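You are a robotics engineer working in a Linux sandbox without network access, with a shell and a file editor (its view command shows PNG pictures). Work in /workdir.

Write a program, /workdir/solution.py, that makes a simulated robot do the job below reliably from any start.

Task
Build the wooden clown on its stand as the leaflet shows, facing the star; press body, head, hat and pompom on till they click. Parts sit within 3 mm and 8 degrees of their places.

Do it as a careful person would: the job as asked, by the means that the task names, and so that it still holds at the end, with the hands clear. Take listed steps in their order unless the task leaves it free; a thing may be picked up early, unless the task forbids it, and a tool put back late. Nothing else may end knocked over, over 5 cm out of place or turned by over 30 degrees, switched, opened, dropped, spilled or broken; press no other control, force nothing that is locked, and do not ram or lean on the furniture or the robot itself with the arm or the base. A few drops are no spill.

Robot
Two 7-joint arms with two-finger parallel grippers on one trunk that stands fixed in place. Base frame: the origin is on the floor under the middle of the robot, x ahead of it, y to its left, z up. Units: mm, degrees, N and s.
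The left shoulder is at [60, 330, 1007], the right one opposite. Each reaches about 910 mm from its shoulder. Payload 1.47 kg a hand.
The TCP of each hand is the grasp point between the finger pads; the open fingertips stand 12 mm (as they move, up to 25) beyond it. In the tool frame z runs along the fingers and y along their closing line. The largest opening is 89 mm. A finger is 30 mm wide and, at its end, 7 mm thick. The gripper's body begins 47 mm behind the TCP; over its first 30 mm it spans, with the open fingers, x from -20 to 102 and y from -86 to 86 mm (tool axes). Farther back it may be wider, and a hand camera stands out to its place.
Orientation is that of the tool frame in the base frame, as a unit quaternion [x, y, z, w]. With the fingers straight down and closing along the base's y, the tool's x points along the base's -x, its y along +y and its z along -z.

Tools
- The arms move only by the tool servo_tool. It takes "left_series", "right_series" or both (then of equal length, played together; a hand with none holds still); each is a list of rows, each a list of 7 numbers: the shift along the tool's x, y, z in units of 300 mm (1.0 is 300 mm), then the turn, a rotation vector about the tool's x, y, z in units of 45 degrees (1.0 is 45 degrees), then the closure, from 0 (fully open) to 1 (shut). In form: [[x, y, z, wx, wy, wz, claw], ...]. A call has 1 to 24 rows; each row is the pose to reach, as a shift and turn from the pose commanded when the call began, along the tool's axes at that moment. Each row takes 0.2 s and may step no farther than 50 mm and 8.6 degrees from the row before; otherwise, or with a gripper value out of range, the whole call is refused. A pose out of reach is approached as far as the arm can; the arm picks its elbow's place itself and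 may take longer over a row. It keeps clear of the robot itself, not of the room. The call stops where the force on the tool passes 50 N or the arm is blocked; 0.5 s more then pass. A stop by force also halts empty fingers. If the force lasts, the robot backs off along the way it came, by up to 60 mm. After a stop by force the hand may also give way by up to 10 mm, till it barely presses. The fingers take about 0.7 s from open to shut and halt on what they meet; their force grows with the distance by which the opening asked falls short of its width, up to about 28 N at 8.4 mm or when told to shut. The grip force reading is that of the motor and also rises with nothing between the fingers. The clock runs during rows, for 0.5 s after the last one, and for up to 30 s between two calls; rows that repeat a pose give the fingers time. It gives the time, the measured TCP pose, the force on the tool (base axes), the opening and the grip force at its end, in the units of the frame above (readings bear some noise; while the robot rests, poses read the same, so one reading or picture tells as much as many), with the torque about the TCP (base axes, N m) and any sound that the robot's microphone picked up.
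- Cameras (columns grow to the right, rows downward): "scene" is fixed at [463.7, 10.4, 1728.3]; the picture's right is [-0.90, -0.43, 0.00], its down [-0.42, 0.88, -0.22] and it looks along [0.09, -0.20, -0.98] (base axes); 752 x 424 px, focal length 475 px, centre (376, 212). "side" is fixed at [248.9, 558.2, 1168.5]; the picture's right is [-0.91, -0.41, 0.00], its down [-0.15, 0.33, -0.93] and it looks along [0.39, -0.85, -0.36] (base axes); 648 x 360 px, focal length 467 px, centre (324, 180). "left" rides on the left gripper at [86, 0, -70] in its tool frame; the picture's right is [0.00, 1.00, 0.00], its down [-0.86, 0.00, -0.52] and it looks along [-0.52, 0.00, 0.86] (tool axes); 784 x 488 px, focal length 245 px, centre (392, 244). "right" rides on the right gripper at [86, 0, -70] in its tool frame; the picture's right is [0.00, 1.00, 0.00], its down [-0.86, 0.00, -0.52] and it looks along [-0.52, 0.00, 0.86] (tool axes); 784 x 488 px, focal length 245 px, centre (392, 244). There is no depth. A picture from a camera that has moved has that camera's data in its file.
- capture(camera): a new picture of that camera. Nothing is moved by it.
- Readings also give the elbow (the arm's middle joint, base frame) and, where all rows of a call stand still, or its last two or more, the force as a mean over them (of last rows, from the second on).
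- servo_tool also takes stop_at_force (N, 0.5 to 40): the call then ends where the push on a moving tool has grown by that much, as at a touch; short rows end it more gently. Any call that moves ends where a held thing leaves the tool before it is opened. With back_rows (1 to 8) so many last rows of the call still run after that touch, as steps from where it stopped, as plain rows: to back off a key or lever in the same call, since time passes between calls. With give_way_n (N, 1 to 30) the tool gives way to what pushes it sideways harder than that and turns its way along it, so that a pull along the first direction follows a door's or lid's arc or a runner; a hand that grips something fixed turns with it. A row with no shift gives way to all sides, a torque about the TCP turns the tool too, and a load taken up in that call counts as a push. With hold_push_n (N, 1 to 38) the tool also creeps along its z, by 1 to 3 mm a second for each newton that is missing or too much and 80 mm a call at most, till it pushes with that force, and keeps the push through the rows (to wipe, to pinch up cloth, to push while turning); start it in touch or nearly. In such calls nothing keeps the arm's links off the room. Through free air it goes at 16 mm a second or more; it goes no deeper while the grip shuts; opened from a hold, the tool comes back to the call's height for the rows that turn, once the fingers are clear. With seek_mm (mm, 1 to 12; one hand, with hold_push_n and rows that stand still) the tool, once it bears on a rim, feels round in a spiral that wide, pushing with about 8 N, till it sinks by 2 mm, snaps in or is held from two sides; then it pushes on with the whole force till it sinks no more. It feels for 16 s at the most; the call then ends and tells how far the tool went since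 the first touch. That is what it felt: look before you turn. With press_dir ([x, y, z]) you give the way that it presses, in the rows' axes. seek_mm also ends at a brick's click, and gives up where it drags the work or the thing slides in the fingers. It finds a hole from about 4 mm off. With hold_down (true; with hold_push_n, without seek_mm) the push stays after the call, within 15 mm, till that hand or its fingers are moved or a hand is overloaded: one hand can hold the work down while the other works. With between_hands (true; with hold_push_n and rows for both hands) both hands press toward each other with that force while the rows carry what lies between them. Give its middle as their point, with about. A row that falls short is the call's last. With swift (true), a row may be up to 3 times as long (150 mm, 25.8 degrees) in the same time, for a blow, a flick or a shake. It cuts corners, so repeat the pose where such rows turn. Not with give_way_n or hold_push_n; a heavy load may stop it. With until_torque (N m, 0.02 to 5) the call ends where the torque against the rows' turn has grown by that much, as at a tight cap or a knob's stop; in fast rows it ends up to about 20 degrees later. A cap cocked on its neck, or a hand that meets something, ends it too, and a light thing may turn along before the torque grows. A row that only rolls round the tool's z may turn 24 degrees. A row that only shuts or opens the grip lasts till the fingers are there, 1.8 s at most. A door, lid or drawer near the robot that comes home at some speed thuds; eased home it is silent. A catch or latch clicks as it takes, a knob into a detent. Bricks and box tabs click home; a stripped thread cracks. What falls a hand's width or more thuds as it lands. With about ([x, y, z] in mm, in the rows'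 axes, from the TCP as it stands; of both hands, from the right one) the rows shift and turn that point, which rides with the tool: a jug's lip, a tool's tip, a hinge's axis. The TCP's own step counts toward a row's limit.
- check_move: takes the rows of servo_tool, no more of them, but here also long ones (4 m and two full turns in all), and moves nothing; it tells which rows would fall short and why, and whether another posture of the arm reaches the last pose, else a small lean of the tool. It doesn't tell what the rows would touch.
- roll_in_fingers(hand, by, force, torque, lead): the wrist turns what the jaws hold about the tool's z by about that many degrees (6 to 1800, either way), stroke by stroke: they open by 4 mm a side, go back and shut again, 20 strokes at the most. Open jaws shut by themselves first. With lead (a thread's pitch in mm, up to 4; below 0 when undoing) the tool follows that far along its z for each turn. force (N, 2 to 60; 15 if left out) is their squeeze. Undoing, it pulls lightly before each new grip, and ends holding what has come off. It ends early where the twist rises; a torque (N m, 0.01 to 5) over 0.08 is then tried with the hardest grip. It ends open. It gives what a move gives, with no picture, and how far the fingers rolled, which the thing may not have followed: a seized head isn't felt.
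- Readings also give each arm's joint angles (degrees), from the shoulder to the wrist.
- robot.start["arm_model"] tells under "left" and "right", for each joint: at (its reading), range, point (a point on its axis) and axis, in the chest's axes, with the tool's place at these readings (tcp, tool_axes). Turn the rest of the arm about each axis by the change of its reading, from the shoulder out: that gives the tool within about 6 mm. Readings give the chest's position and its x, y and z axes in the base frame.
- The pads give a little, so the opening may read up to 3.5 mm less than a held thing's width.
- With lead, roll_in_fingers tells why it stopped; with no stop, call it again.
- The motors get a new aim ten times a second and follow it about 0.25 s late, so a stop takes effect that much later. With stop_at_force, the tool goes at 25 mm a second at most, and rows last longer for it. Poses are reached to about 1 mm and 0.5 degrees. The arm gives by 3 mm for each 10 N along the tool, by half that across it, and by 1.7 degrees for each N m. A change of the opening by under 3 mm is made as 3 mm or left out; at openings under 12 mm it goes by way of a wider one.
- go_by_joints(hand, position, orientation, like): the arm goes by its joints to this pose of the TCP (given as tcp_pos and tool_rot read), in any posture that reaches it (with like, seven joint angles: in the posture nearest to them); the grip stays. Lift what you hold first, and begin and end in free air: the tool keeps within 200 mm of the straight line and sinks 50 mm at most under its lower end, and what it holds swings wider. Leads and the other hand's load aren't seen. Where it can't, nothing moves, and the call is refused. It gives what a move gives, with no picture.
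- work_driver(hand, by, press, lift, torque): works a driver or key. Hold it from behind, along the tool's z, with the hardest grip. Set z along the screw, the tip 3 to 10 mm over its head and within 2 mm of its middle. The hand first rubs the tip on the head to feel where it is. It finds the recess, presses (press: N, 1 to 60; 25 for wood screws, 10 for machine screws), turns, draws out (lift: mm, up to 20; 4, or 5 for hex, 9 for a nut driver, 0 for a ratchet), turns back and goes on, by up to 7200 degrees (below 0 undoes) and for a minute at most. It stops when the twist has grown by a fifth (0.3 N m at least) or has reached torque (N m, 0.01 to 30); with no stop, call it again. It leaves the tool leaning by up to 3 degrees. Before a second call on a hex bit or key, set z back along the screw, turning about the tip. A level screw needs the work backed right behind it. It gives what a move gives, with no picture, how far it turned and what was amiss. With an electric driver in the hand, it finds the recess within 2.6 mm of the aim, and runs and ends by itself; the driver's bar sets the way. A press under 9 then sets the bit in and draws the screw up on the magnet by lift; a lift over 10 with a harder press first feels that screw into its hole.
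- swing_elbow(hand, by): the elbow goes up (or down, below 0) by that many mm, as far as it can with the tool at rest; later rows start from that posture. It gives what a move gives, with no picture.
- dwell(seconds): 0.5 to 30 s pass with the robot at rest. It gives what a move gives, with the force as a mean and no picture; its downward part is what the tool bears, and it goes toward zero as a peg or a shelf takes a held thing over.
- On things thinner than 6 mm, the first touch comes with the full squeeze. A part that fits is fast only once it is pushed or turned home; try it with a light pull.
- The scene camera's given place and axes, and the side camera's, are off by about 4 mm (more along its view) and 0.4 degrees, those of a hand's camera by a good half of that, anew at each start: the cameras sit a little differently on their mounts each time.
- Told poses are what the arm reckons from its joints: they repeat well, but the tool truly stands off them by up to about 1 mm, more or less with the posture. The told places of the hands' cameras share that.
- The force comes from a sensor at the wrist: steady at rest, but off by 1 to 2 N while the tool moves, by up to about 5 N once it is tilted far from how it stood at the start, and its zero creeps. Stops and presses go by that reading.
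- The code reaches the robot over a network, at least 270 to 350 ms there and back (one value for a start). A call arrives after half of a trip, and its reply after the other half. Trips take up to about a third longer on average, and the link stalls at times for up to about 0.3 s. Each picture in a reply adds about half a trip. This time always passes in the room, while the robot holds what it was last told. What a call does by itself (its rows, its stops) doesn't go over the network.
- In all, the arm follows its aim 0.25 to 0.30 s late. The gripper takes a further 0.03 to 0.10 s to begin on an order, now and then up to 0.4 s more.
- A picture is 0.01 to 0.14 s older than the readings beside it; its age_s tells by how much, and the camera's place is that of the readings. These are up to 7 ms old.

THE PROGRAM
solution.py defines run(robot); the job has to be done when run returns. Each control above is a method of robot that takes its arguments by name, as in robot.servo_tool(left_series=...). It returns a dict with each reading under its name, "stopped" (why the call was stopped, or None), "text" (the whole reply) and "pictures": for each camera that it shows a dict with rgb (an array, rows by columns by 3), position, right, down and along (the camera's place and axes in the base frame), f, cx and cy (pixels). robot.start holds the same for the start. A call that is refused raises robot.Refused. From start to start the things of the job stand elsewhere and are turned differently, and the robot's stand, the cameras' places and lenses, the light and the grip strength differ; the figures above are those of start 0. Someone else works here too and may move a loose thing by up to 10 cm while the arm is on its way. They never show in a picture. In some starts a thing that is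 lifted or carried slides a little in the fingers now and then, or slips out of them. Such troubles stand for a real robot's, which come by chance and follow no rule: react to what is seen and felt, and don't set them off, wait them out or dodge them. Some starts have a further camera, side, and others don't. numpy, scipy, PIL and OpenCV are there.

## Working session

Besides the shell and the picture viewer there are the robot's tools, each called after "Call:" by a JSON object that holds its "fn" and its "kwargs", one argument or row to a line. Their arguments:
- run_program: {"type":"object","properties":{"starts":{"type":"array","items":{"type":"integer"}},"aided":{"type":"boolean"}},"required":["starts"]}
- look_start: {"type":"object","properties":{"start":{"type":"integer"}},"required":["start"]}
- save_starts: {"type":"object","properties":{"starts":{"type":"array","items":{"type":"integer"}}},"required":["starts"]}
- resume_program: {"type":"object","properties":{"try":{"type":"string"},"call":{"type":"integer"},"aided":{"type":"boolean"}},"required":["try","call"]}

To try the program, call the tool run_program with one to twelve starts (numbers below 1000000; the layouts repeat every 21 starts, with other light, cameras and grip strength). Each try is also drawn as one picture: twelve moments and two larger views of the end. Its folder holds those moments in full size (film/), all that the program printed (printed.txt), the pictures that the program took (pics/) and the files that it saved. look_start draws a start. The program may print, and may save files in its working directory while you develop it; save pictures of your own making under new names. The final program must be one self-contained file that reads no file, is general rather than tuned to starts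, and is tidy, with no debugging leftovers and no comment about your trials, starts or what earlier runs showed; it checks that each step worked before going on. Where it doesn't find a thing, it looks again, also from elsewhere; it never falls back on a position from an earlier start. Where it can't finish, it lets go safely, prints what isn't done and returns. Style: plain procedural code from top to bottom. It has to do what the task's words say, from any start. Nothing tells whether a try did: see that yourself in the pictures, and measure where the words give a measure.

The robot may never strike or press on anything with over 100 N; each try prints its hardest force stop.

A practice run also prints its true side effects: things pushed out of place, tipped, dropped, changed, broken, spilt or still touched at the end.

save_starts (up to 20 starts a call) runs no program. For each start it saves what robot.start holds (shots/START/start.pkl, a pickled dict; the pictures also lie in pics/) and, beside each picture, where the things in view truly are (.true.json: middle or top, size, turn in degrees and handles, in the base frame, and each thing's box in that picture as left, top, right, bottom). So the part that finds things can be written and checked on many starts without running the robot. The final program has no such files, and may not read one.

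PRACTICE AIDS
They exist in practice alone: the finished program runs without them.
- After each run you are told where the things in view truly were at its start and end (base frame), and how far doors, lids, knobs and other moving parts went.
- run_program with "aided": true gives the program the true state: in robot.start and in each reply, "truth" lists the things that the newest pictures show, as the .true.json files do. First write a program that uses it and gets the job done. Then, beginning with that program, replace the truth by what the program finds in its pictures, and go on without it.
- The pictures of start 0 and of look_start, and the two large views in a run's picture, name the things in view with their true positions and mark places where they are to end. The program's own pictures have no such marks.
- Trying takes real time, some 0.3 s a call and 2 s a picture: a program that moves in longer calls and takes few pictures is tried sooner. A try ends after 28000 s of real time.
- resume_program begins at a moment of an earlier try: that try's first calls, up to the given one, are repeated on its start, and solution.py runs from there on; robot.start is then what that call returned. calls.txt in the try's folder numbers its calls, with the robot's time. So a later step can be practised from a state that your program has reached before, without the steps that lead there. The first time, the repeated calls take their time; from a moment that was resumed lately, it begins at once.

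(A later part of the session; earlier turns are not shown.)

```bash
cd /workdir; sed -n 1,370p src/g_hands.py
```

```text
# ---------------------------------------------------------------- keeping track of things

STAND_LEEWAY = (np.eye(3), (2, 2, 0.3), (0.05, 0.05, 2))
CARRIER_LEEWAY = (np.eye(3), (1.5, 1.5, 1), (0.7, 0.7, 2))
PLACED_LEEWAY = (np.eye(3), (1, 1, 1.5), (2, 2, 8))
TOP_LEEWAY = (np.eye(3), (2, 2, 1), (4, 4, 3))
TOP = ('head', 'hair', 'hat', 'pompom')                         # these lean together on the neck
MARKED = (*SPINS, 'pompom')                                     # only small marks show how these lie
PLAIN = ('stand', 'shoe', 'body', 'head', 'arm', 'balloon')     # these show a sharp outline from all sides


def the(kind):
    return next(thing for thing in THINGS if thing['kind'] == kind)


def placed_things():
    return [thing for thing in THINGS if 'seat' in thing]


def is_missing(thing):
    """Whether the last fit showed that a thing is not where it was thought to be."""
    least = 0.55 if thing['kind'] == 'stand' else 0.42 if thing['kind'] in PLAIN else 0.3
    return thing['shown'] >= 25 and thing['support'] < least


def misfit(kind, pose, place):
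    """How far a part is off a place: sideways, upward, tilted, and turned about the upright."""
    off = invert(place) @ pose
    if kind in TWO_SIDED and off[2, 2] < 0:
        off = off @ flip(kind)
    return length(off[:2, 3]), off[2, 3], angle_between(off[:3, 2], UP), 0.0 if kind in ROUND else heading(off[:3, 0])


def aligned(kind, place, pose):
    """A place, turned as a round part already is."""
    if kind not in ROUND:
        return place
    place = place @ flip(kind) if kind in TWO_SIDED and pose[2, 2] < 0 else place
    return place @ frame(rotation=turn('Z', to_vector(place[:3, :3].T @ pose[:3, :3])[2]))


def place_of(kind, seat):
    """Where a seat is now: on what carries it, and turned as the stand has it."""
    carrier = the(STEPS[kind]['carrier'])
    if carrier['kind'] in SLABS:
        return carrier['pose'] @ seat
    return frame((carrier['pose'] @ invert(carrier['seat']) @ seat)[:3, 3], (the('stand')['pose'] @ seat)[:3, :3])


def views_of(spot, slopes, things=()):
    """Close pictures of a spot from several sides, each at its own angle from straight down."""
    pictures = []
    for hand in sorted(HANDS, key=lambda hand: length(spot - ARMS[hand]['pivots'][0])):
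        if ARMS[hand]['load'] is None and len(pictures) < len(slopes):
            park(OTHER[hand])
            for i, slope in list(enumerate(slopes))[len(pictures):]:
                azimuth = heading(spot - ARMS[hand]['pivots'][0]) + (-45, 45, 0)[i % 3]
                try:
                    pictures.append(watch(hand, spot, aim(azimuth, slope)[:, 2], things, pictures))
                except NoWay:
                    break
    return pictures


def check_presence(thing, picture):
    """Fits a thing to a new picture, if it is about where it was; else it counts as lost."""
    former = dict(thing)
    axes, shifts, turns = leeway_at_rest(thing)
    leeway = (axes, np.minimum(shifts, (4, 4, 0.4)), np.minimum(turns, (1.5, 1.5, 6)))
    fit([picture], [thing], [leeway], known_things(thing), anchor=picture['hand'])
    moved = length(centre_of(thing) - centre_of(former))
    log('still there?', thing['kind'], 'support %.2f of %d moved' % (thing['support'], thing['shown']), centre_of(thing) - centre_of(former), to_vector(thing['pose'][:3, :3] @ former['pose'][:3, :3].T), truth_error(thing))  # DEV
    if is_missing(thing) or moved > 8:
        thing.update(pose=former['pose'], lost='seat' not in thing, looked=False)
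        raise Setback('the %s is not where it was' % thing['kind'])
    if thing['kind'] == 'stand':
        move_stand(former['pose'])


def move_stand(former, but=()):
    """Carries the placed parts along with the stand."""
    for thing in placed_things():
        if all(thing is not other for other in but):
            thing['pose'] = the('stand')['pose'] @ invert(former) @ thing['pose']


def inspect(part):
    """Looks closely at how a loose part lies."""
    kind = part['kind']
    slopes = (62, 62, 62) if kind == 'shoe' else (55, 55, 10)[:2 + (kind in MARKED)]
    pictures = views_of(centre_of(part), slopes, [part])
    part['looked'] = True
    if pictures:
        around = known_things(part)
        rival = look_for(pictures, kind, around, centre_of(part), 25, anywhere=True)
        best = refine(pictures, dict(part), around)
        if rival and rival['score'] > best['score'] + 0.05 * (kind not in LYING):
            best = rival
        if kind in LYING:
            best = best_spin(pictures, best, around, MODELS[kind]['rests'])
        if kind == 'pompom':
            best['pose'] = set_on_table(kind, np.eye(3), centre_of(best), anywhere=True)
            turn_to_tufts(pictures, refine(pictures, best, around), around, 0.5 if part.get('fallen') else 1.0)
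            refine(pictures, best, around)
        best = settle(pictures, best, around)
        part.update(pose=best['pose'], score=best['score'], lost=best['score'] < SURE[kind] - 0.3)
        log('inspected', kind, 'score %.2f' % best['score'], truth_error(part))  # DEV


def search(thing, pictures, near, reach):
    """Looks for a lost thing in some pictures, and closer at a doubtful find; tells whether it is found."""
    kind, former = thing['kind'], thing['pose']
    around = [other for other in known_things(thing) if kind != 'stand' or 'seat' not in other]
    finds = []
    for anywhere in (False, True)[:1 + (kind != 'stand')]:
        finds += filter(None, [look_for(pictures, kind, around, near, reach, anywhere, 10)])
        if finds and finds[0]['score'] > SURE[kind] and not thing.get('fallen'):
            break
    finds.sort(key=lambda find: -find['score'] - 0.05 * (find['pose'][2, 2] > 0.999))
    for i, find in enumerate(finds):
        fresh = i == 0 or length(centre_of(find) - centre_of(finds[0])) > 25
        if SURE[kind] - 0.55 < find['score'] < SURE[kind] and kind != 'stand' and fresh:
            THINGS.append(find)
            try:
                inspect(find)
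            finally:
                THINGS.pop()
        if fresh and find['score'] > SURE[kind] - (0.3 if kind == 'stand' else 0.2):
            log('found again', kind, centre_of(find), 'score %.2f' % find['score'], truth_error(find))  # DEV
            thing.update(pose=find['pose'], score=find['score'], lost=False, looked=find.get('looked', False))
            if 'seat' in thing and misfit(kind, thing['pose'], place_of(kind, thing['seat']))[0] > 4:
                del thing['seat']
            if kind == 'stand' and former is not None:
                move_stand(former)
            return True
    return False


def find_again(thing):
    """Looks for a lost thing: near where it was, keeping above wherever it may be now, then all over the table."""
    clutter = ROOM['clutter']
    try:
        if thing['pose'] is not None:
            spot = centre_of(thing) * [1, 1, 0] + (ROOM['top'] + 10) * UP
            tall = points_of([thing] + placed_things() * (thing['kind'] == 'stand'))[:, 2].max()
            lid = spot + np.mgrid[-130:131:13, -130:131:13, 0:1].reshape(3, -1).T
            lid[:, 2] = tall = ROOM['top'] + 45 if thing.get('fallen') else tall
            for arm in ARMS.values():
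                lid = lid[distance_to(hand_pieces(arm['opening']), apply(invert(arm['pose']), lid)) > 30]
            ROOM['clutter'] = np.r_[clutter, lid[length(lid[:, :2] - spot[:2]) < 135]]
            pictures = views_of(spot * [1, 1, 0] + (tall + 30) * UP, (25, 25, 10))
            ROOM['clutter'] = clutter
            if search(thing, pictures, spot, 190):
                return
        empty_hands()
        if not search(thing, sweep(25), np.zeros(3), np.inf):
            thing.update(lost='seat' not in thing, searches=thing.get('searches', 0) + 1)
            raise Setback('the %s is nowhere to be seen' % thing['kind'])
    finally:
        if not thing['lost']:
            clutter = clutter[distance_to(MODELS[thing['kind']]['core'], apply(invert(thing['pose']), clutter)) > 12]
        ROOM['clutter'] = clutter


def hold_leeway(hand, slide=1.0, twist=1.0):
    """How far a held part may be off, in units of a snug hold.  It slides down the pads, along the first axis."""
    across = ARMS[hand]['pose'][:3, 1]
    down = unit(across * across[2] - UP + 0.01 * ARMS[hand]['pose'][:3, 2])
    return (np.stack([down, across, np.cross(down, across)], 1), (1.1 * slide, 0.5, 0.7 + 0.4 * twist),
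            (0.5 + 0.7 * twist, 1.2 * twist, 0.5 + 0.7 * twist))


def slid_pose(hand, pictures):
    """Of the poses to which a held part may have slid, the one that best agrees with the pictures."""
    arm, count = ARMS[hand], 400
    grips, pads = arm['grip'][None], frame((fingertip(arm['opening']) - 6) * UP)
    for scale in (1, 0.6, 0.3, 0.15):
        steps = RNG.normal(0, scale, (count, 6)) * (4, 0.3, 4, 4, 18, 4)
        grips = pads @ frame(steps[:, :3], from_vector(steps[:, 3:])) @ invert(pads) @ np.resize(grips, (count, 4, 4))
        grips = grips[np.argsort(-likeness(pictures, arm['load']['kind'], arm['pose'] @ grips))[:10]]
    return arm['pose'] @ grips[0]


def measure_hold(hand, pictures, steady=False):
    """Finds how a part sits in a hand, and tells whether it has slid much.

    Only a clear slide counts in a single picture, or if the hold is steady: just seen from all sides.
    """
    arm = ARMS[hand]
    part, around = arm['load'], known_things(arm['load'])
    kind, settled = part['kind'], arm['pose'] @ arm['settled']
    best = snug = refine(pictures, dict(part, pose=settled, steady=steady), around, (4, 3, 2, 2), hand, hold_leeway(hand))
    margin = (0.03 if kind in PLAIN else 0.08) * (1 + (len(pictures) == 1)) + 0.08 * steady
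    rivals = [(shifted(settled, 4 * hold_leeway(hand)[0][:, 0]), 1), (part['pose'], 6)]
    if kind == 'pompom':
        turned = dict(snug)
        if turn_to_tufts(pictures, turned, around, 0.8):
            best, rivals = refine(pictures, turned, around, (4, 3, 2, 2), hand, hold_leeway(hand, 2, 6)), []
    elif snug['support'] < 0.7:
        rivals.append((slid_pose(hand, pictures), 6))
    for pose, twist in rivals:
        rival = dict(part, pose=pose, steady=steady)
        refine(pictures, rival, around, (8, 6, 4, 3, 2), hand, hold_leeway(hand, 3, twist))
        log('  rival score %.2f support %.2f against %.2f %.2f' % (rival['score'], rival['support'], best['score'], best['support']), truth_error(rival))  # DEV
        if rival['support'] > max(best['support'] + margin, 0.5) and rival['score'] > best['score']:
            best = rival
    side, height, tilt, spin = misfit(kind, best['pose'], part['pose'])
    slid = length(centre_of(best) - centre_of(part)) > 4 or max(tilt, abs(spin)) > 11
    change = invert(arm['pose']) @ best['pose'] @ invert(arm['grip'])  # DEV
    log('hold', kind, len(pictures), 'support %.2f of %d score %.2f' % (best['support'], best['shown'], best['score']), 'shift', (centre_of(best) - centre_of(part)) @ arm['pose'][:3, :3], 'turn', to_vector(change[:3, :3]), truth_error(best), 'LOOSE' * (best is not snug), 'SLID' * int(slid), 'marked %.2f' % best.get('marked', 0) if kind in SPINS else '')  # DEV
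    if is_missing(best):
        carry_loads(take_readings(LINK['robot'].dwell(seconds=1.5)))
        if abs(arm['opening'] - arm['width']) > 4 or len(pictures) > 1 and best['support'] < 0.2:
            put_away(hand)
            raise Setback('the %s is not seen in the %s hand' % (kind, hand))
    elif best is not snug or len(pictures) > 1:
        arm['grip'], part['pose'] = invert(arm['pose']) @ best['pose'], best['pose']
        if best is not snug or len(pictures) > 2:
            arm['settled'] = arm['grip']
        return slid
    return False


def check_hold(hand, pictures, steady=False):
    if measure_hold(hand, pictures, steady):
        raise Setback('the %s has slid in the fingers' % ARMS[hand]['load']['kind'])


def measure_seat(part, seat, pictures, hand, steady=False):
    """Fits a part with the stand and with what carries it; gives its seat in the base frame, as a hand reckons.

    Stand and carrier are given little leeway if they are steady: just seen from all sides.
    """
    stand, carrier = the('stand'), the(STEPS[part['kind']]['carrier'])
    things = [part, stand] + [carrier] * (carrier is not stand)
    leeways = [hold_leeway(hand) if holder_of(part) else PLACED_LEEWAY]
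    for axes, *sizes in (STAND_LEEWAY, CARRIER_LEEWAY):
        leeways.append((axes, *np.multiply(sizes, 0.15 if steady else 1)))
    formers = [thing['pose'] for thing in things]
    fit(pictures, things, leeways[:len(things)], known_things(*things), (6, 4, 3, 2, 2), hand)
    log('  fitted', ' '.join('%s %.2f/%d %s' % (t['kind'], t['support'], t['shown'], truth_error(t)) for t in things), 'spread', part.get('spread', np.zeros(6)).round(1))  # DEV
    if is_missing(carrier):
        if stand['support'] < 0.6:
            for thing, pose in zip(things, formers):
                thing['pose'] = pose
            stand['lost'] = True
            raise Setback('the stand is not where it was')
        things.pop()['pose'] = formers[2]
    move_stand(formers[1], things)
    if holder_of(part):
        ARMS[hand]['grip'] = invert(ARMS[hand]['pose']) @ part['pose']
    return place_of(part['kind'], seat)


def joined(name, kinds, pivot):
    """Some things as one, the way the leaflet has them, with the stand's frame as its own."""
    pieces = [solid(piece['colours'], apply(the(kind).get('seat', frame()), piece['corners']), piece['weight'], piece['rough'])
              for kind in kinds for piece in MODELS[kind]['pieces']]
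    MODELS[name] = dict(pieces=pieces, middle=pivot)
    return dict(kind=name, pose=the('stand')['pose'])


def measure_lean(pictures):
    """Fits the head with all that it carries, as it leans on the neck; tells how far the pompom stands off for that."""
    base, top = joined('base', ('stand', 'body'), 0 * UP), joined('top', TOP, 128 * UP)
    around = [thing for thing in known_things() if thing['kind'] not in ('stand', 'body', *TOP)]
    fit(pictures, [base, top], [STAND_LEEWAY, TOP_LEEWAY], around, (10, 6, 4, 3, 2, 2), pictures[0]['hand'])
    log('  lean', apply(invert(base['pose']) @ top['pose'], 204 * UP[None])[0], 'supports %.2f/%d %.2f/%d' % (base['support'], base['shown'], top['support'], top['shown']), 'TRUE', true_seat(the('pompom')))  # DEV
    if min(base['support'], top['support']) < 0.4:
        return 0.0
    former, the('stand')['pose'] = the('stand')['pose'], base['pose']
    move_stand(former)
    for kind in TOP:
        the(kind)['pose'] = top['pose'] @ the(kind)['seat']
    return length(apply(invert(base['pose']) @ top['pose'], 204 * UP[None])[0, :2])


def hanging_pose(kind, place, pictures):
    """Of the poses in which a part may hang on its peg, the one that best agrees with the pictures."""
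    count, entry = 500, STEPS[kind]['entry']
    steps = np.c_[RNG.uniform(0, entry, count), RNG.normal(0, 3, (count, 2)), RNG.uniform(-180, 180, count)]
    steps[::2, 0] = 0
    for scale in (1, 0.4, 0):
        poses = place @ frame(np.clip(steps[:, :1], 0, entry + 2) * UP, turn('XYZ', *steps[:, 1:].T))
        order = np.argsort(-likeness(pictures, kind, poses))
        steps = steps[order[np.arange(count) % 10]] + RNG.normal(0, scale, (count, 4)) * (3, 3, 3, 8)
    return poses[order[0]]


def tip_is_bare(place, pictures):
    """Whether the pictures from above show the tip of the hat at the place where the pompom should cover it."""
    points, shares = apply(place, np.mgrid[-1:2:2, -1:2:2, 1:6:2].reshape(3, -1).T), []
    for picture in pictures:
        index, seen = index_at(picture, points)
        seen &= picture['pose'][2, 3] > place[2, 3]
        shares += list(MODELS['colours'][index[seen]][:, MAIN_COLOURS['hat']].sum(1))
    return sum(shares) > 0.35 * len(shares)


def judge_seat(part, pictures):
    """Notes as a placed part's fault what the pictures show to be wrong with it; more lenient after each correction."""
    kind, hand, around = part['kind'], pictures[0]['hand'], known_things(part)
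    lean = measure_lean(pictures) if kind == 'pompom' and all('seat' in the(each) for each in TOP) else 0
    part['pose'] = place_of(kind, part['seat'])
    place = measure_seat(part, part['seat'], pictures, hand)
    if part['support'] < 0.75:
        rival = dict(kind=kind, pose=hanging_pose(kind, place, pictures))
        refine(pictures, rival, around, (4, 3, 2, 2), hand, (np.eye(3), (1, 1, 2), (4, 4, 8)))
        log('  hanging support %.2f against %.2f' % (rival['support'], part['support']), truth_error(rival))  # DEV
        if rival['support'] > max(part['support'] + 0.1, 0.5):
            part.update(pose=rival['pose'], support=rival['support'])
    if kind == 'head' and spin_to_marks(pictures, part, around):
        refine(pictures, part, around, (4, 3, 2, 2), hand, PLACED_LEEWAY)
    side, height, tilt, spin = misfit(kind, part['pose'], place)
    leniency = min(part.get('corrections', 0), 3)
    if (tip_is_bare(place, pictures) if kind == 'pompom' else is_missing(part)) or side > 4 or tilt > 25:
        part['fault'] = 'is off its peg'
    elif abs(spin) > 3.5 + (0.5 if kind == 'arm' else 1.0) * leniency:
        part['fault'] = 'sits askew'
    elif kind == 'head' and part['marked'] < 0.25 and not leniency:
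        part['fault'] = 'is not checked'
    elif kind in CLICKING and not part['clicked']:
        part['fault'] = 'has not clicked'
    elif height > 2.1 + 0.3 * leniency:
        part['fault'] = 'sits askew'
    elif lean > 1.7 + 0.3 * leniency:
        part['fault'] = 'leans'
    else:
        part['fault'] = None
    log('SEAT', kind, 'side %.1f height %.1f tilt %.1f spin %.1f' % (side, height, tilt, spin), part['fault'], 'TRUE', true_seat(part))  # DEV
    return place


# ---------------------------------------------------------------- handling

def go_to(hand, pose, posture):
    joints, reached = inverse(hand, pose, posture, 14)
    if not reached[0]:
        raise Setback('the %s arm does not reach' % hand)
    travel(hand, joints[0])


def feel_to(hand, goal, force=6.0, stride=5.0):
    """Moves the tool straight to a pose, or till it touches, and leaves no push; tells how far it stays short."""
    arm = ARMS[hand]
    free = arm['force']
    for _ in range(4):
        before = arm['pose'][:3, 3]
        stopped = glide(hand, [goal], stride, stop_at_force=force)['stopped']
        short = (goal - arm['pose'])[:3, 3]
        if not stopped or length(arm['pose'][:3, 3] - before) < 1.5:
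            break
    if not stopped and length(short) > 1.2 and (free - arm['force']) @ unit(short) > 1.5:
        glide(hand, [shifted(arm['pose'], -0.8 * short)])
    return length(short)


def press(hand):
    """Pushes straight down, harder and harder, until a click is heard or the hand slides; then eases off."""
    arm, clicks = ARMS[hand], LINK['clicks']
    start, free, asked = arm['pose'][:3, 3], arm['force'], np.zeros(3)
    for _ in range(24):
        step = -2.2 * UP + 0.3 * (arm['force'] - free) * [1, 1, 0]
        if glide(hand, [shifted(arm['pose'], step)], rest=1)['stopped']:
            return
        asked += step
        if LINK['clicks'] > clicks or start[2] - arm['pose'][2, 3] > 5.5 or (arm['force'] - free)[2] > 43:
            break
    log('pressed', 'F', arm['force'] - free, 'moved', arm['pose'][:3, 3] - start, 'asked', asked, 'CLICK' * (LINK['clicks'] > clicks))  # DEV
    glide(hand, [shifted(arm['pose'], 0.92 * (arm['pose'][:3, 3] - start - asked))], 6)
```

```bash
cd /workdir; sed -n 371,730p src/g_hands.py
```

```text
def roomy_opening(tool, width, obstacles):
    """The widest useful opening that leaves the fingers as much room as a narrow one."""
    openings = [min(width + extra, FULL_OPENING) for extra in (PLAY, 14, 22)]
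    gaps = [min(hand_gap(np.array([tool, backed(tool, 20)]), opening, obstacles, 5).min(),
                room_gap(apply(tool, hand_points(opening))).min() + 3) for opening in openings]
    return [opening for opening, gap in zip(openings, gaps) if gap >= min(gaps[0], 4)][-1]


def reach_for(part, move):
    """Brings the open hand before a part and looks; gives the tool's pose for the grip."""
    hand, former = move['hand'], move['place']
    tool, part['pose'] = former @ move['grip'], former
    park(OTHER[hand])
    go_to_open(hand, tool, move['posture'], roomy_opening(tool, move['width'], obstacles_besides(part)))
    check_presence(part, snapshot(hand))
    change = part['pose'] @ invert(former)
    pads = backed(tool, 5 - fingertip(move['width']))[:3, 3]
    swing = turn('Z', 0 if part['kind'] in ROUND else to_vector(change[:3, :3])[2])
    return frame(apply(change, pads[None])[0] * [1, 1, 0] + pads * UP, swing) @ shifted(tool, -pads)


def go_to_open(hand, tool, posture, opening):
    """Brings a hand with some opening to where it comes in from; it travels with the narrower opening."""
    if opening < ARMS[hand]['opening']:
        get_clear(hand)
        set_opening(hand, opening)
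    go_to(hand, backed(tool, BACK_OFF), posture)
    if opening > ARMS[hand]['opening'] + 1:
        set_opening(hand, opening)


def come_in(hand, tool):
    """Comes in along the fingers; tells whether they got there."""
    glide(hand, [backed(tool, BACK_OFF - 12)])
    short = feel_to(hand, tool)
    if 1.0 < short < 4:
        glide(hand, [shifted(ARMS[hand]['pose'], UP)])
    return short < 4


def take_hold(hand, part, tool, width):
    arm = ARMS[hand]
    start = arm['pose']
    if come_in(hand, tool):
        set_opening(hand, 0)
        log('gripped', part['kind'], 'opening', arm['opening'], 'of', width)  # DEV
        if max(EMPTY, width - 14) < arm['opening'] < width + 5:
            across = arm['pose'][:3, 1]
            part['pose'] = shifted(part['pose'], across * (across @ (arm['pose'] - tool)[:3, 3]))
            grip = invert(arm['pose']) @ part['pose']
            arm.update(load=part, grip=grip, settled=grip, width=width, since=part.get('setbacks', 0))
            return
        set_opening(hand, max(width, arm['opening']) + PLAY)
    glide(hand, [start])
    part.update(misses=part.get('misses', 0) + 1, looked=False, fallen=True)
    raise Setback('the %s hand got no hold of the %s' % (hand, part['kind']))


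def let_go(hand):
    """Opens the fingers a little and backs off along them."""
    arm = ARMS[hand]
    arm['load'] = None
    set_opening(hand, max(arm['width'], arm['opening']) + PLAY)
    glide(hand, [backed(arm['pose'], BACK_OFF)], 10)


def put_away(hand, count=400):
    """Lays what a hand holds onto a free spot of the table, as low as it can lie while it is in the fingers."""
    arm = ARMS[hand]
    part = arm['load']
    if part is None:
        return
    park(OTHER[hand])
    feel_to(hand, shifted(arm['pose'], LIFT * UP), 8, 8)
    kind, spots = part['kind'], free_spots(part, 4) or [arm['pose'][:3, 3]]
    axes = aim(RNG.uniform(-90, 90, count), RNG.uniform(0, 55, count), RNG.uniform(0, 360, count))
    tools = set_on_table(kind, axes @ arm['grip'][:3, :3], np.resize(spots, (count, 3))) @ invert(arm['grip'])
    corners = np.concatenate([piece['corners'] for piece in hand_pieces(arm['width'])])
    tools = shifted(tools, np.maximum(0, ROOM['top'] + 4 - apply(tools, corners)[..., 2].min(1))[:, None] * UP)
    costs, postures = rate(hand, tools, np.full(count, arm['width']), obstacles_besides(part), LIFT)
    costs += centre_of(dict(part, pose=tools @ arm['grip']))[:, 2] / 2
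    goal = shifted(arm['pose'], (ROOM['top'] + 20 - arm['pose'][2, 3]) * UP)
    for i in np.argsort(costs)[:min(6, np.isfinite(costs).sum())]:
        try:
            go_to(hand, shifted(tools[i], LIFT * UP), postures[i])
        except NoWay:
            continue
        goal = shifted(tools[i], -2 * UP)
        break
    feel_to(hand, goal, 3)
    let_go(hand)
    part.update(lost=True, fallen=True, misses=0)


def empty_hands(but=None):
    for hand in HANDS:
        if ARMS[hand]['load'] is not but:
            put_away(hand)


def shove(part, move):
    """Pushes a part along with the shut fingers, or drags it along under their tips."""
    hand, way = move['hand'], unit(move['stroke'])
    arm = ARMS[hand]
    park(OTHER[hand])
    go_to_open(hand, move['tool'], move['posture'], 0)
    check_presence(part, snapshot(hand))
    arrived = come_in(hand, move['tool'])
    if arrived and move['on_top']:
        feel_to(hand, shifted(arm['pose'], -7 * UP), 3, 2)
        glide(hand, [arm['pose']] * 3 + [shifted(arm['pose'], move['stroke'])], 4, hold_push_n=7,
              press_dir=(-arm['pose'][2, :3]).tolist())
    elif arrived:
        feel_to(hand, shifted(arm['pose'], move['stroke']))
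    pushed = (arm['pose'] - move['tool'])[:3, 3] @ way
    clear = shifted(arm['pose'], 6 * UP if move['on_top'] else -3 * way)
    glide(hand, [clear, backed(clear, BACK_OFF)], 10)
    part.update(pose=shifted(part['pose'], max(0, pushed - 8) * way), lost=True, fallen=True, misses=0,
                shoves=part.get('shoves', 0) + 1)


def pick(part, move):
    hand, way = move['hand'], UP
    arm = ARMS[hand]
    take_hold(hand, part, reach_for(part, move), move['width'])
    if part['kind'] == 'balloon' and part['pose'][2, 2] > 0.9:      # its stick jams as it leans in the hole
        pivot, lean = apply(part['pose'], 7 * UP[None])[0], to_vector(swing_between(part['pose'][:3, 2], UP))
        feel_to(hand, frame(pivot, from_vector(min(4, length(lean)) * unit(lean))) @ shifted(arm['pose'], -pivot))
        way = part['pose'][:3, 2]
    if feel_to(hand, shifted(arm['pose'], LIFT * way), 12, 8) > LIFT - 15:
        let_go(hand)
        part.update(misses=part.get('misses', 0) + 1, looked=False, fallen=True)
        raise Setback('the %s is stuck' % part['kind'])
    check_hold(hand, [snapshot(hand)])


def set_down(part, move):
    hand = move['hand']
    arm = ARMS[hand]
    park(OTHER[hand])
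    go_to(hand, shifted(move['place'] @ invert(arm['grip']), LIFT * UP), move['posture'])
    check_hold(hand, [snapshot(hand)])
    tool = move['place'] @ invert(arm['grip'])
    tool = shifted(tool, max(0, 1 - room_gap(apply(tool, hand_points(arm['opening']))).min()) * UP)
    glide(hand, [shifted(tool, 15 * UP)])
    feel_to(hand, shifted(tool, -UP), 4, 3)
    let_go(hand)
    doubtful = abs(move['place'][2, 2]) < 0.999 or part['kind'] == 'pompom'
    part.update(pose=move['place'], looked=False, fallen=doubtful, misses=0)
    check_presence(part, snapshot(hand))


def meeting_place(part, move):
    """A pose of the part, low over a free stretch of table, at which both hands can hold it; with their postures."""
    taker, giver = move['hand'], OTHER[move['hand']]
    grips = {giver: invert(ARMS[giver]['grip']), taker: move['grip']}
    widths = {giver: ARMS[giver]['width'], taker: move['width']}
    across = unit(grips['right'][:3, 2] - grips['left'][:3, 2])
    count, obstacles = 1500, obstacles_besides(part)
    axes = (from_vector(RNG.normal(0, 22, (count, 3)) * [1, 0, 1]) @ turn('Y', RNG.uniform(0, 360, count))
            @ Rotation.align_vectors([0, 1, 0], across)[0].as_matrix())
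    spots = RNG.uniform((ROOM['front'] + 50, -300, 60), (700, 150, 230), (count, 3)) + ROOM['top'] * UP
    places = frame(spots - axes @ MODELS[part['kind']]['middle'], axes)
    flat = obstacles[thin_out(obstacles * [1, 1, 0], 12), :2]
    costs = ((spots[:, 2] - ROOM['top']) / 50 + np.maximum(0, 600 - spots[:, 0]) / 40
             + np.maximum(0, 60 - length(spots[:, None, :2] - flat).min(1)) / 30)
    live, postures = np.arange(count), {hand: np.zeros((count, 7)) for hand in HANDS}
    for hand in HANDS:
        tools = places[live] @ grips[hand]
        cost, postures[hand][live] = rate(hand, tools, np.full(len(live), widths[hand]), obstacles, 0, alone=True)
        costs[live] += cost + np.where(hand_gap(tools, widths[hand], obstacles, 30) > 25, 0, np.inf)
        live = live[np.isfinite(costs[live])]
    if len(live):
        live = live[arm_gaps('right', postures['right'][live], obstacles, postures['left'][live]) > 15]
    if not len(live):
        raise Setback('the hands find no place to meet')
    best = live[costs[live].argmin()]
    log('meeting', spots[best], 'cost %.1f' % costs[best], len(live), 'tools', [(places[best] @ grips[h])[:3, 2] for h in HANDS])  # DEV
    return places[best], {hand: postures[hand][best] for hand in HANDS}


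def pass_over(part, move):
    taker, giver = move['hand'], OTHER[move['hand']]
    place, postures = meeting_place(part, move)
    park(taker)
    travel(giver, postures[giver])
    fingers = hand_points(ARMS[giver]['width'] + PLAY)
    tool = part['pose'] @ move['grip']
    go_to_open(taker, tool, postures[taker], roomy_opening(tool, move['width'], apply(ARMS[giver]['pose'], fingers)))
    pictures = [snapshot(hand) for hand in HANDS]
    check_hold(giver, pictures)
    if hand_gap((part['pose'] @ move['grip'])[None], ARMS[taker]['opening'], apply(ARMS[giver]['pose'], fingers))[0] < 0:
        raise Setback('the fingers are in the way of each other')
    seen = refine(pictures, dict(part), known_things(part), (3, 2, 2), taker, (np.eye(3), (3, 3, 3), (1, 1, 1)))
    ARMS[giver]['load'], part['pose'] = None, seen['pose']
    try:
        take_hold(taker, part, seen['pose'] @ move['grip'], move['width'])
    except Setback:
        ARMS[giver]['load'] = part
        raise
    let_go(giver)
    check_hold(taker, [snapshot(hand) for hand in HANDS])


def side_views(hand, part, spot, coming):
    """Pictures of a held part and the peg at a spot, taken from two sides by the free hand."""
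    pictures, carrier = [], the(STEPS[part['kind']]['carrier'])
    for side in (-35, 35):
        ideal = aim(heading(spot - ARMS[hand]['pivots'][0]) + side, 70)[:, 2]
        try:
            pictures.append(watch(hand, spot + 5 * UP, ideal, [part, carrier], pictures, coming))
        except NoWay:
            break
    return pictures


def line_up(hand, part, seat, pictures):
    """Brings a held part just over its peg, looking again after each correction; gives the tool's pose at the seat."""
    arm, kind = ARMS[hand], part['kind']
    sides = len(pictures)
    for look in range(4):
        pictures, steady = pictures + [snapshot(hand)], look > 0 and sides > 1
        check_hold(hand, pictures, steady)
        tool = aligned(kind, measure_seat(part, seat, pictures, hand, steady), part['pose']) @ invert(arm['grip'])
        above = shifted(tool, (STEPS[kind]['entry'] + 4) * UP)
        shift, swing = (above - arm['pose'])[:3, 3], length(to_vector(above[:3, :3] @ arm['pose'][:3, :3].T))
        log('  line up: shift', shift, 'swing %.1f' % swing)  # DEV
        glide(hand, [shifted(above, 4 * UP)] * int(length(shift[:2]) > 2 or swing > 5) + [above], 10)
        if length((arm['pose'] - above)[:2, 3]) > 0.3:
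            glide(hand, [above])
        if length(shift) < 2 and swing < 4:
            break
        pictures = [snapshot(OTHER[hand])] if sides else []
    return tool


def find_entry(hand, kind, tool, drop):
    """Feels whether a held part enters; the balloon's blunt stick taps round its hole.  Gives the tool's pose."""
    entry = STEPS[kind]['entry']
    for tap in range(10 if kind == 'balloon' else 1):
        probe = shifted(tool, 0.55 * np.sqrt(tap) * turn('Z', 137.5 * tap)[:, 0])
        if tap:
            glide(hand, [shifted(ARMS[hand]['pose'], 3 * UP), shifted(probe, (entry + 3) * UP)])
        if feel_to(hand, shifted(probe, max(drop, entry - 7) * UP), 4, 1.5) < 4.5:
            log('  entered at tap', tap)  # DEV
            feel_to(hand, shifted(probe, drop * UP), 6, 4)
            break
    return probe


def lower_onto(hand, part, seat, tool, drop, steady):
    """Slides a held part down its peg, to a height of drop over its seat, and makes sure that it is on."""
    arm, kind = ARMS[hand], part['kind']
    entry, clicks = STEPS[kind]['entry'], LINK['clicks']
    tool = find_entry(hand, kind, shifted(tool, RNG.normal(0, min(0.4 * part.get('peg misses', 0), 1), 3) * [1, 1, 0]), drop)
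    for _ in range(3):
        pictures = [snapshot(each) for each in HANDS]
        measure_hold(hand, pictures)
        place = measure_seat(part, seat, pictures, hand, steady)
        side, height, tilt, spin = misfit(kind, part['pose'], place)
        log('descended', kind, 'side %.1f height %.1f of %.0f tilt %.1f spin %.1f' % (side, height, drop, tilt, spin), 'hand', (arm['pose'] - tool)[:3, 3], 'F', arm['force'])  # DEV
        if LINK['clicks'] == clicks and (side > 3.5 or height > entry - 2.5 or tilt > 25):
            break
        middle, upright = centre_of(part) if kind in ROUND else part['pose'][:3, 3], aligned(kind, place, part['pose'])
        swing = upright[:3, :3] @ part['pose'][:3, :3].T if tilt > 4 else turn('Z', -spin)
        goal = frame(middle, swing) @ shifted(arm['pose'], -middle)
        if tilt > 4 or abs(spin) > 1.5:
            feel_to(hand, goal)
        down = height < drop + 3 + 1.5 * (kind in CLICKING) or LINK['clicks'] > clicks
        if down or feel_to(hand, shifted(goal, (drop - height) * UP), 8, 3) < 2:
            return
    else:
        if kind != 'shoe' or height < 25:
            return
    glide(hand, [shifted(arm['pose'], (tool[2, 3] + entry + HOVER - arm['pose'][2, 3]) * UP)], 6)
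    part.update({'peg misses': part.get('peg misses', 0) + 1, 'fallen': True})
    ROOM['jostled'] = part['peg misses'] % 2 == 0
    raise Setback('the %s missed its peg' % kind)


def mount(part, move):
    hand, stand, kind = move['hand'], the('stand'), part['kind']
    arm, entry, clicks = ARMS[hand], STEPS[kind]['entry'], LINK['clicks']
    seat = min(free_seats(kind), key=lambda seat: misfit(kind, move['place'], place_of(kind, seat))[0])
    drop = max(0, misfit(kind, move['place'], place_of(kind, seat))[1])
    tool = move['place'] @ invert(arm['grip'])
    coming = inverse(hand, np.array([tool, backed(tool, BACK_OFF)]), move['posture'], 14)[0]
    park(OTHER[hand])
    try:
        go_to(hand, shifted(tool, (entry - drop + HOVER) * UP), move['posture'])
        check_presence(stand, snapshot(hand))
        pictures = side_views(OTHER[hand], part, place_of(kind, seat)[:3, 3] + entry * UP, coming)
        lower_onto(hand, part, seat, line_up(hand, part, seat, pictures), drop, len(pictures) > 1)
        if DEV.get('peg press'): clicks += 1  # DEV
        if kind in CLICKING and LINK['clicks'] == clicks:
            press(hand)
        let_go(hand)
    finally:
        side, height = misfit(kind, part['pose'], place_of(kind, seat))[:2]
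        if not holder_of(part) and side < 8 and height < entry + HOVER + 5:       # let go, or slipped out over its peg
            part.update(seat=seat, pose=place_of(kind, seat), clicked=LINK['clicks'] > clicks, lost=False,
                        fault='is not checked')
    judge_seat(part, [snapshot(hand), snapshot(OTHER[hand])])


def straighten(part, place):
    """Takes a placed part again, and turns it and pushes it to where it belongs."""
    kind = part['kind']
    move = plan_touch(part, *grips_for(part), aligned(kind, place, part['pose']))
    hand, clicks, tool = move['hand'], LINK['clicks'], reach_for(part, move)
    arm, reckoned = ARMS[hand], shifted(place, (part['pose'] - move['place'])[:3, 3] * [1, 1, 0])
    take_hold(hand, part, tool, move['width'])
    goal, height = aligned(kind, reckoned, part['pose']) @ invert(arm['grip']), misfit(kind, part['pose'], place)[1]
    feel_to(hand, shifted(goal, height * UP), 8, 2)
    for _ in range(5 if kind == 'hat' else 1):
        feel_to(hand, shifted(goal, min(height, 0) * UP), 8, 2)
        if length((goal - arm['pose'])[:2, 3]) < 0.45:
            break
    if kind in CLICKING and not part['clicked'] and LINK['clicks'] == clicks:
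        press(hand)
    let_go(hand)
    part.update(pose=place, clicked=part['clicked'] or LINK['clicks'] > clicks)


def press_home(part, place):
    """Presses on the top of a placed part with the fingertips, which hold its peg between them."""
    move = plan_touch(part, *pressing_grips(part['kind']), part['pose'])
    hand, clicks = move['hand'], LINK['clicks']
    ARMS[hand]['width'] = move['width']
    if come_in(hand, reach_for(part, move)):
        set_opening(hand, 0)
        press(hand)
    let_go(hand)
    part.update(pose=place, clicked=LINK['clicks'] > clicks, misses=part.get('misses', 0) + 1)


def put_right(part):
    """Takes a closer look at a placed part that seems faulty, and mends what this shows."""
    slopes = (68, 55, 20) if part['kind'] != 'pompom' else (60, 45, 20)
    pictures = views_of(centre_of(part), slopes[:2 + (part['kind'] in MARKED)], [part])
    place = judge_seat(part, pictures) if pictures else part['pose']
    if part['fault']:
        part['corrections'] = part.get('corrections', 0) + 1
    if part['fault'] in ('has not clicked', 'sits askew', 'leans'):
        empty_hands()
    if part['fault'] == 'is off its peg' and part['corrections'] > 2 * part['clicked']:
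        part.update(lost=True, fallen=True)
    elif part['fault'] == 'has not clicked':
        press_home(part, place)
    elif part['fault'] == 'sits askew':
        straighten(part, place)
    elif part['fault'] == 'leans':
        straighten(the('hat'), the('stand')['pose'] @ the('hat')['seat'])
```

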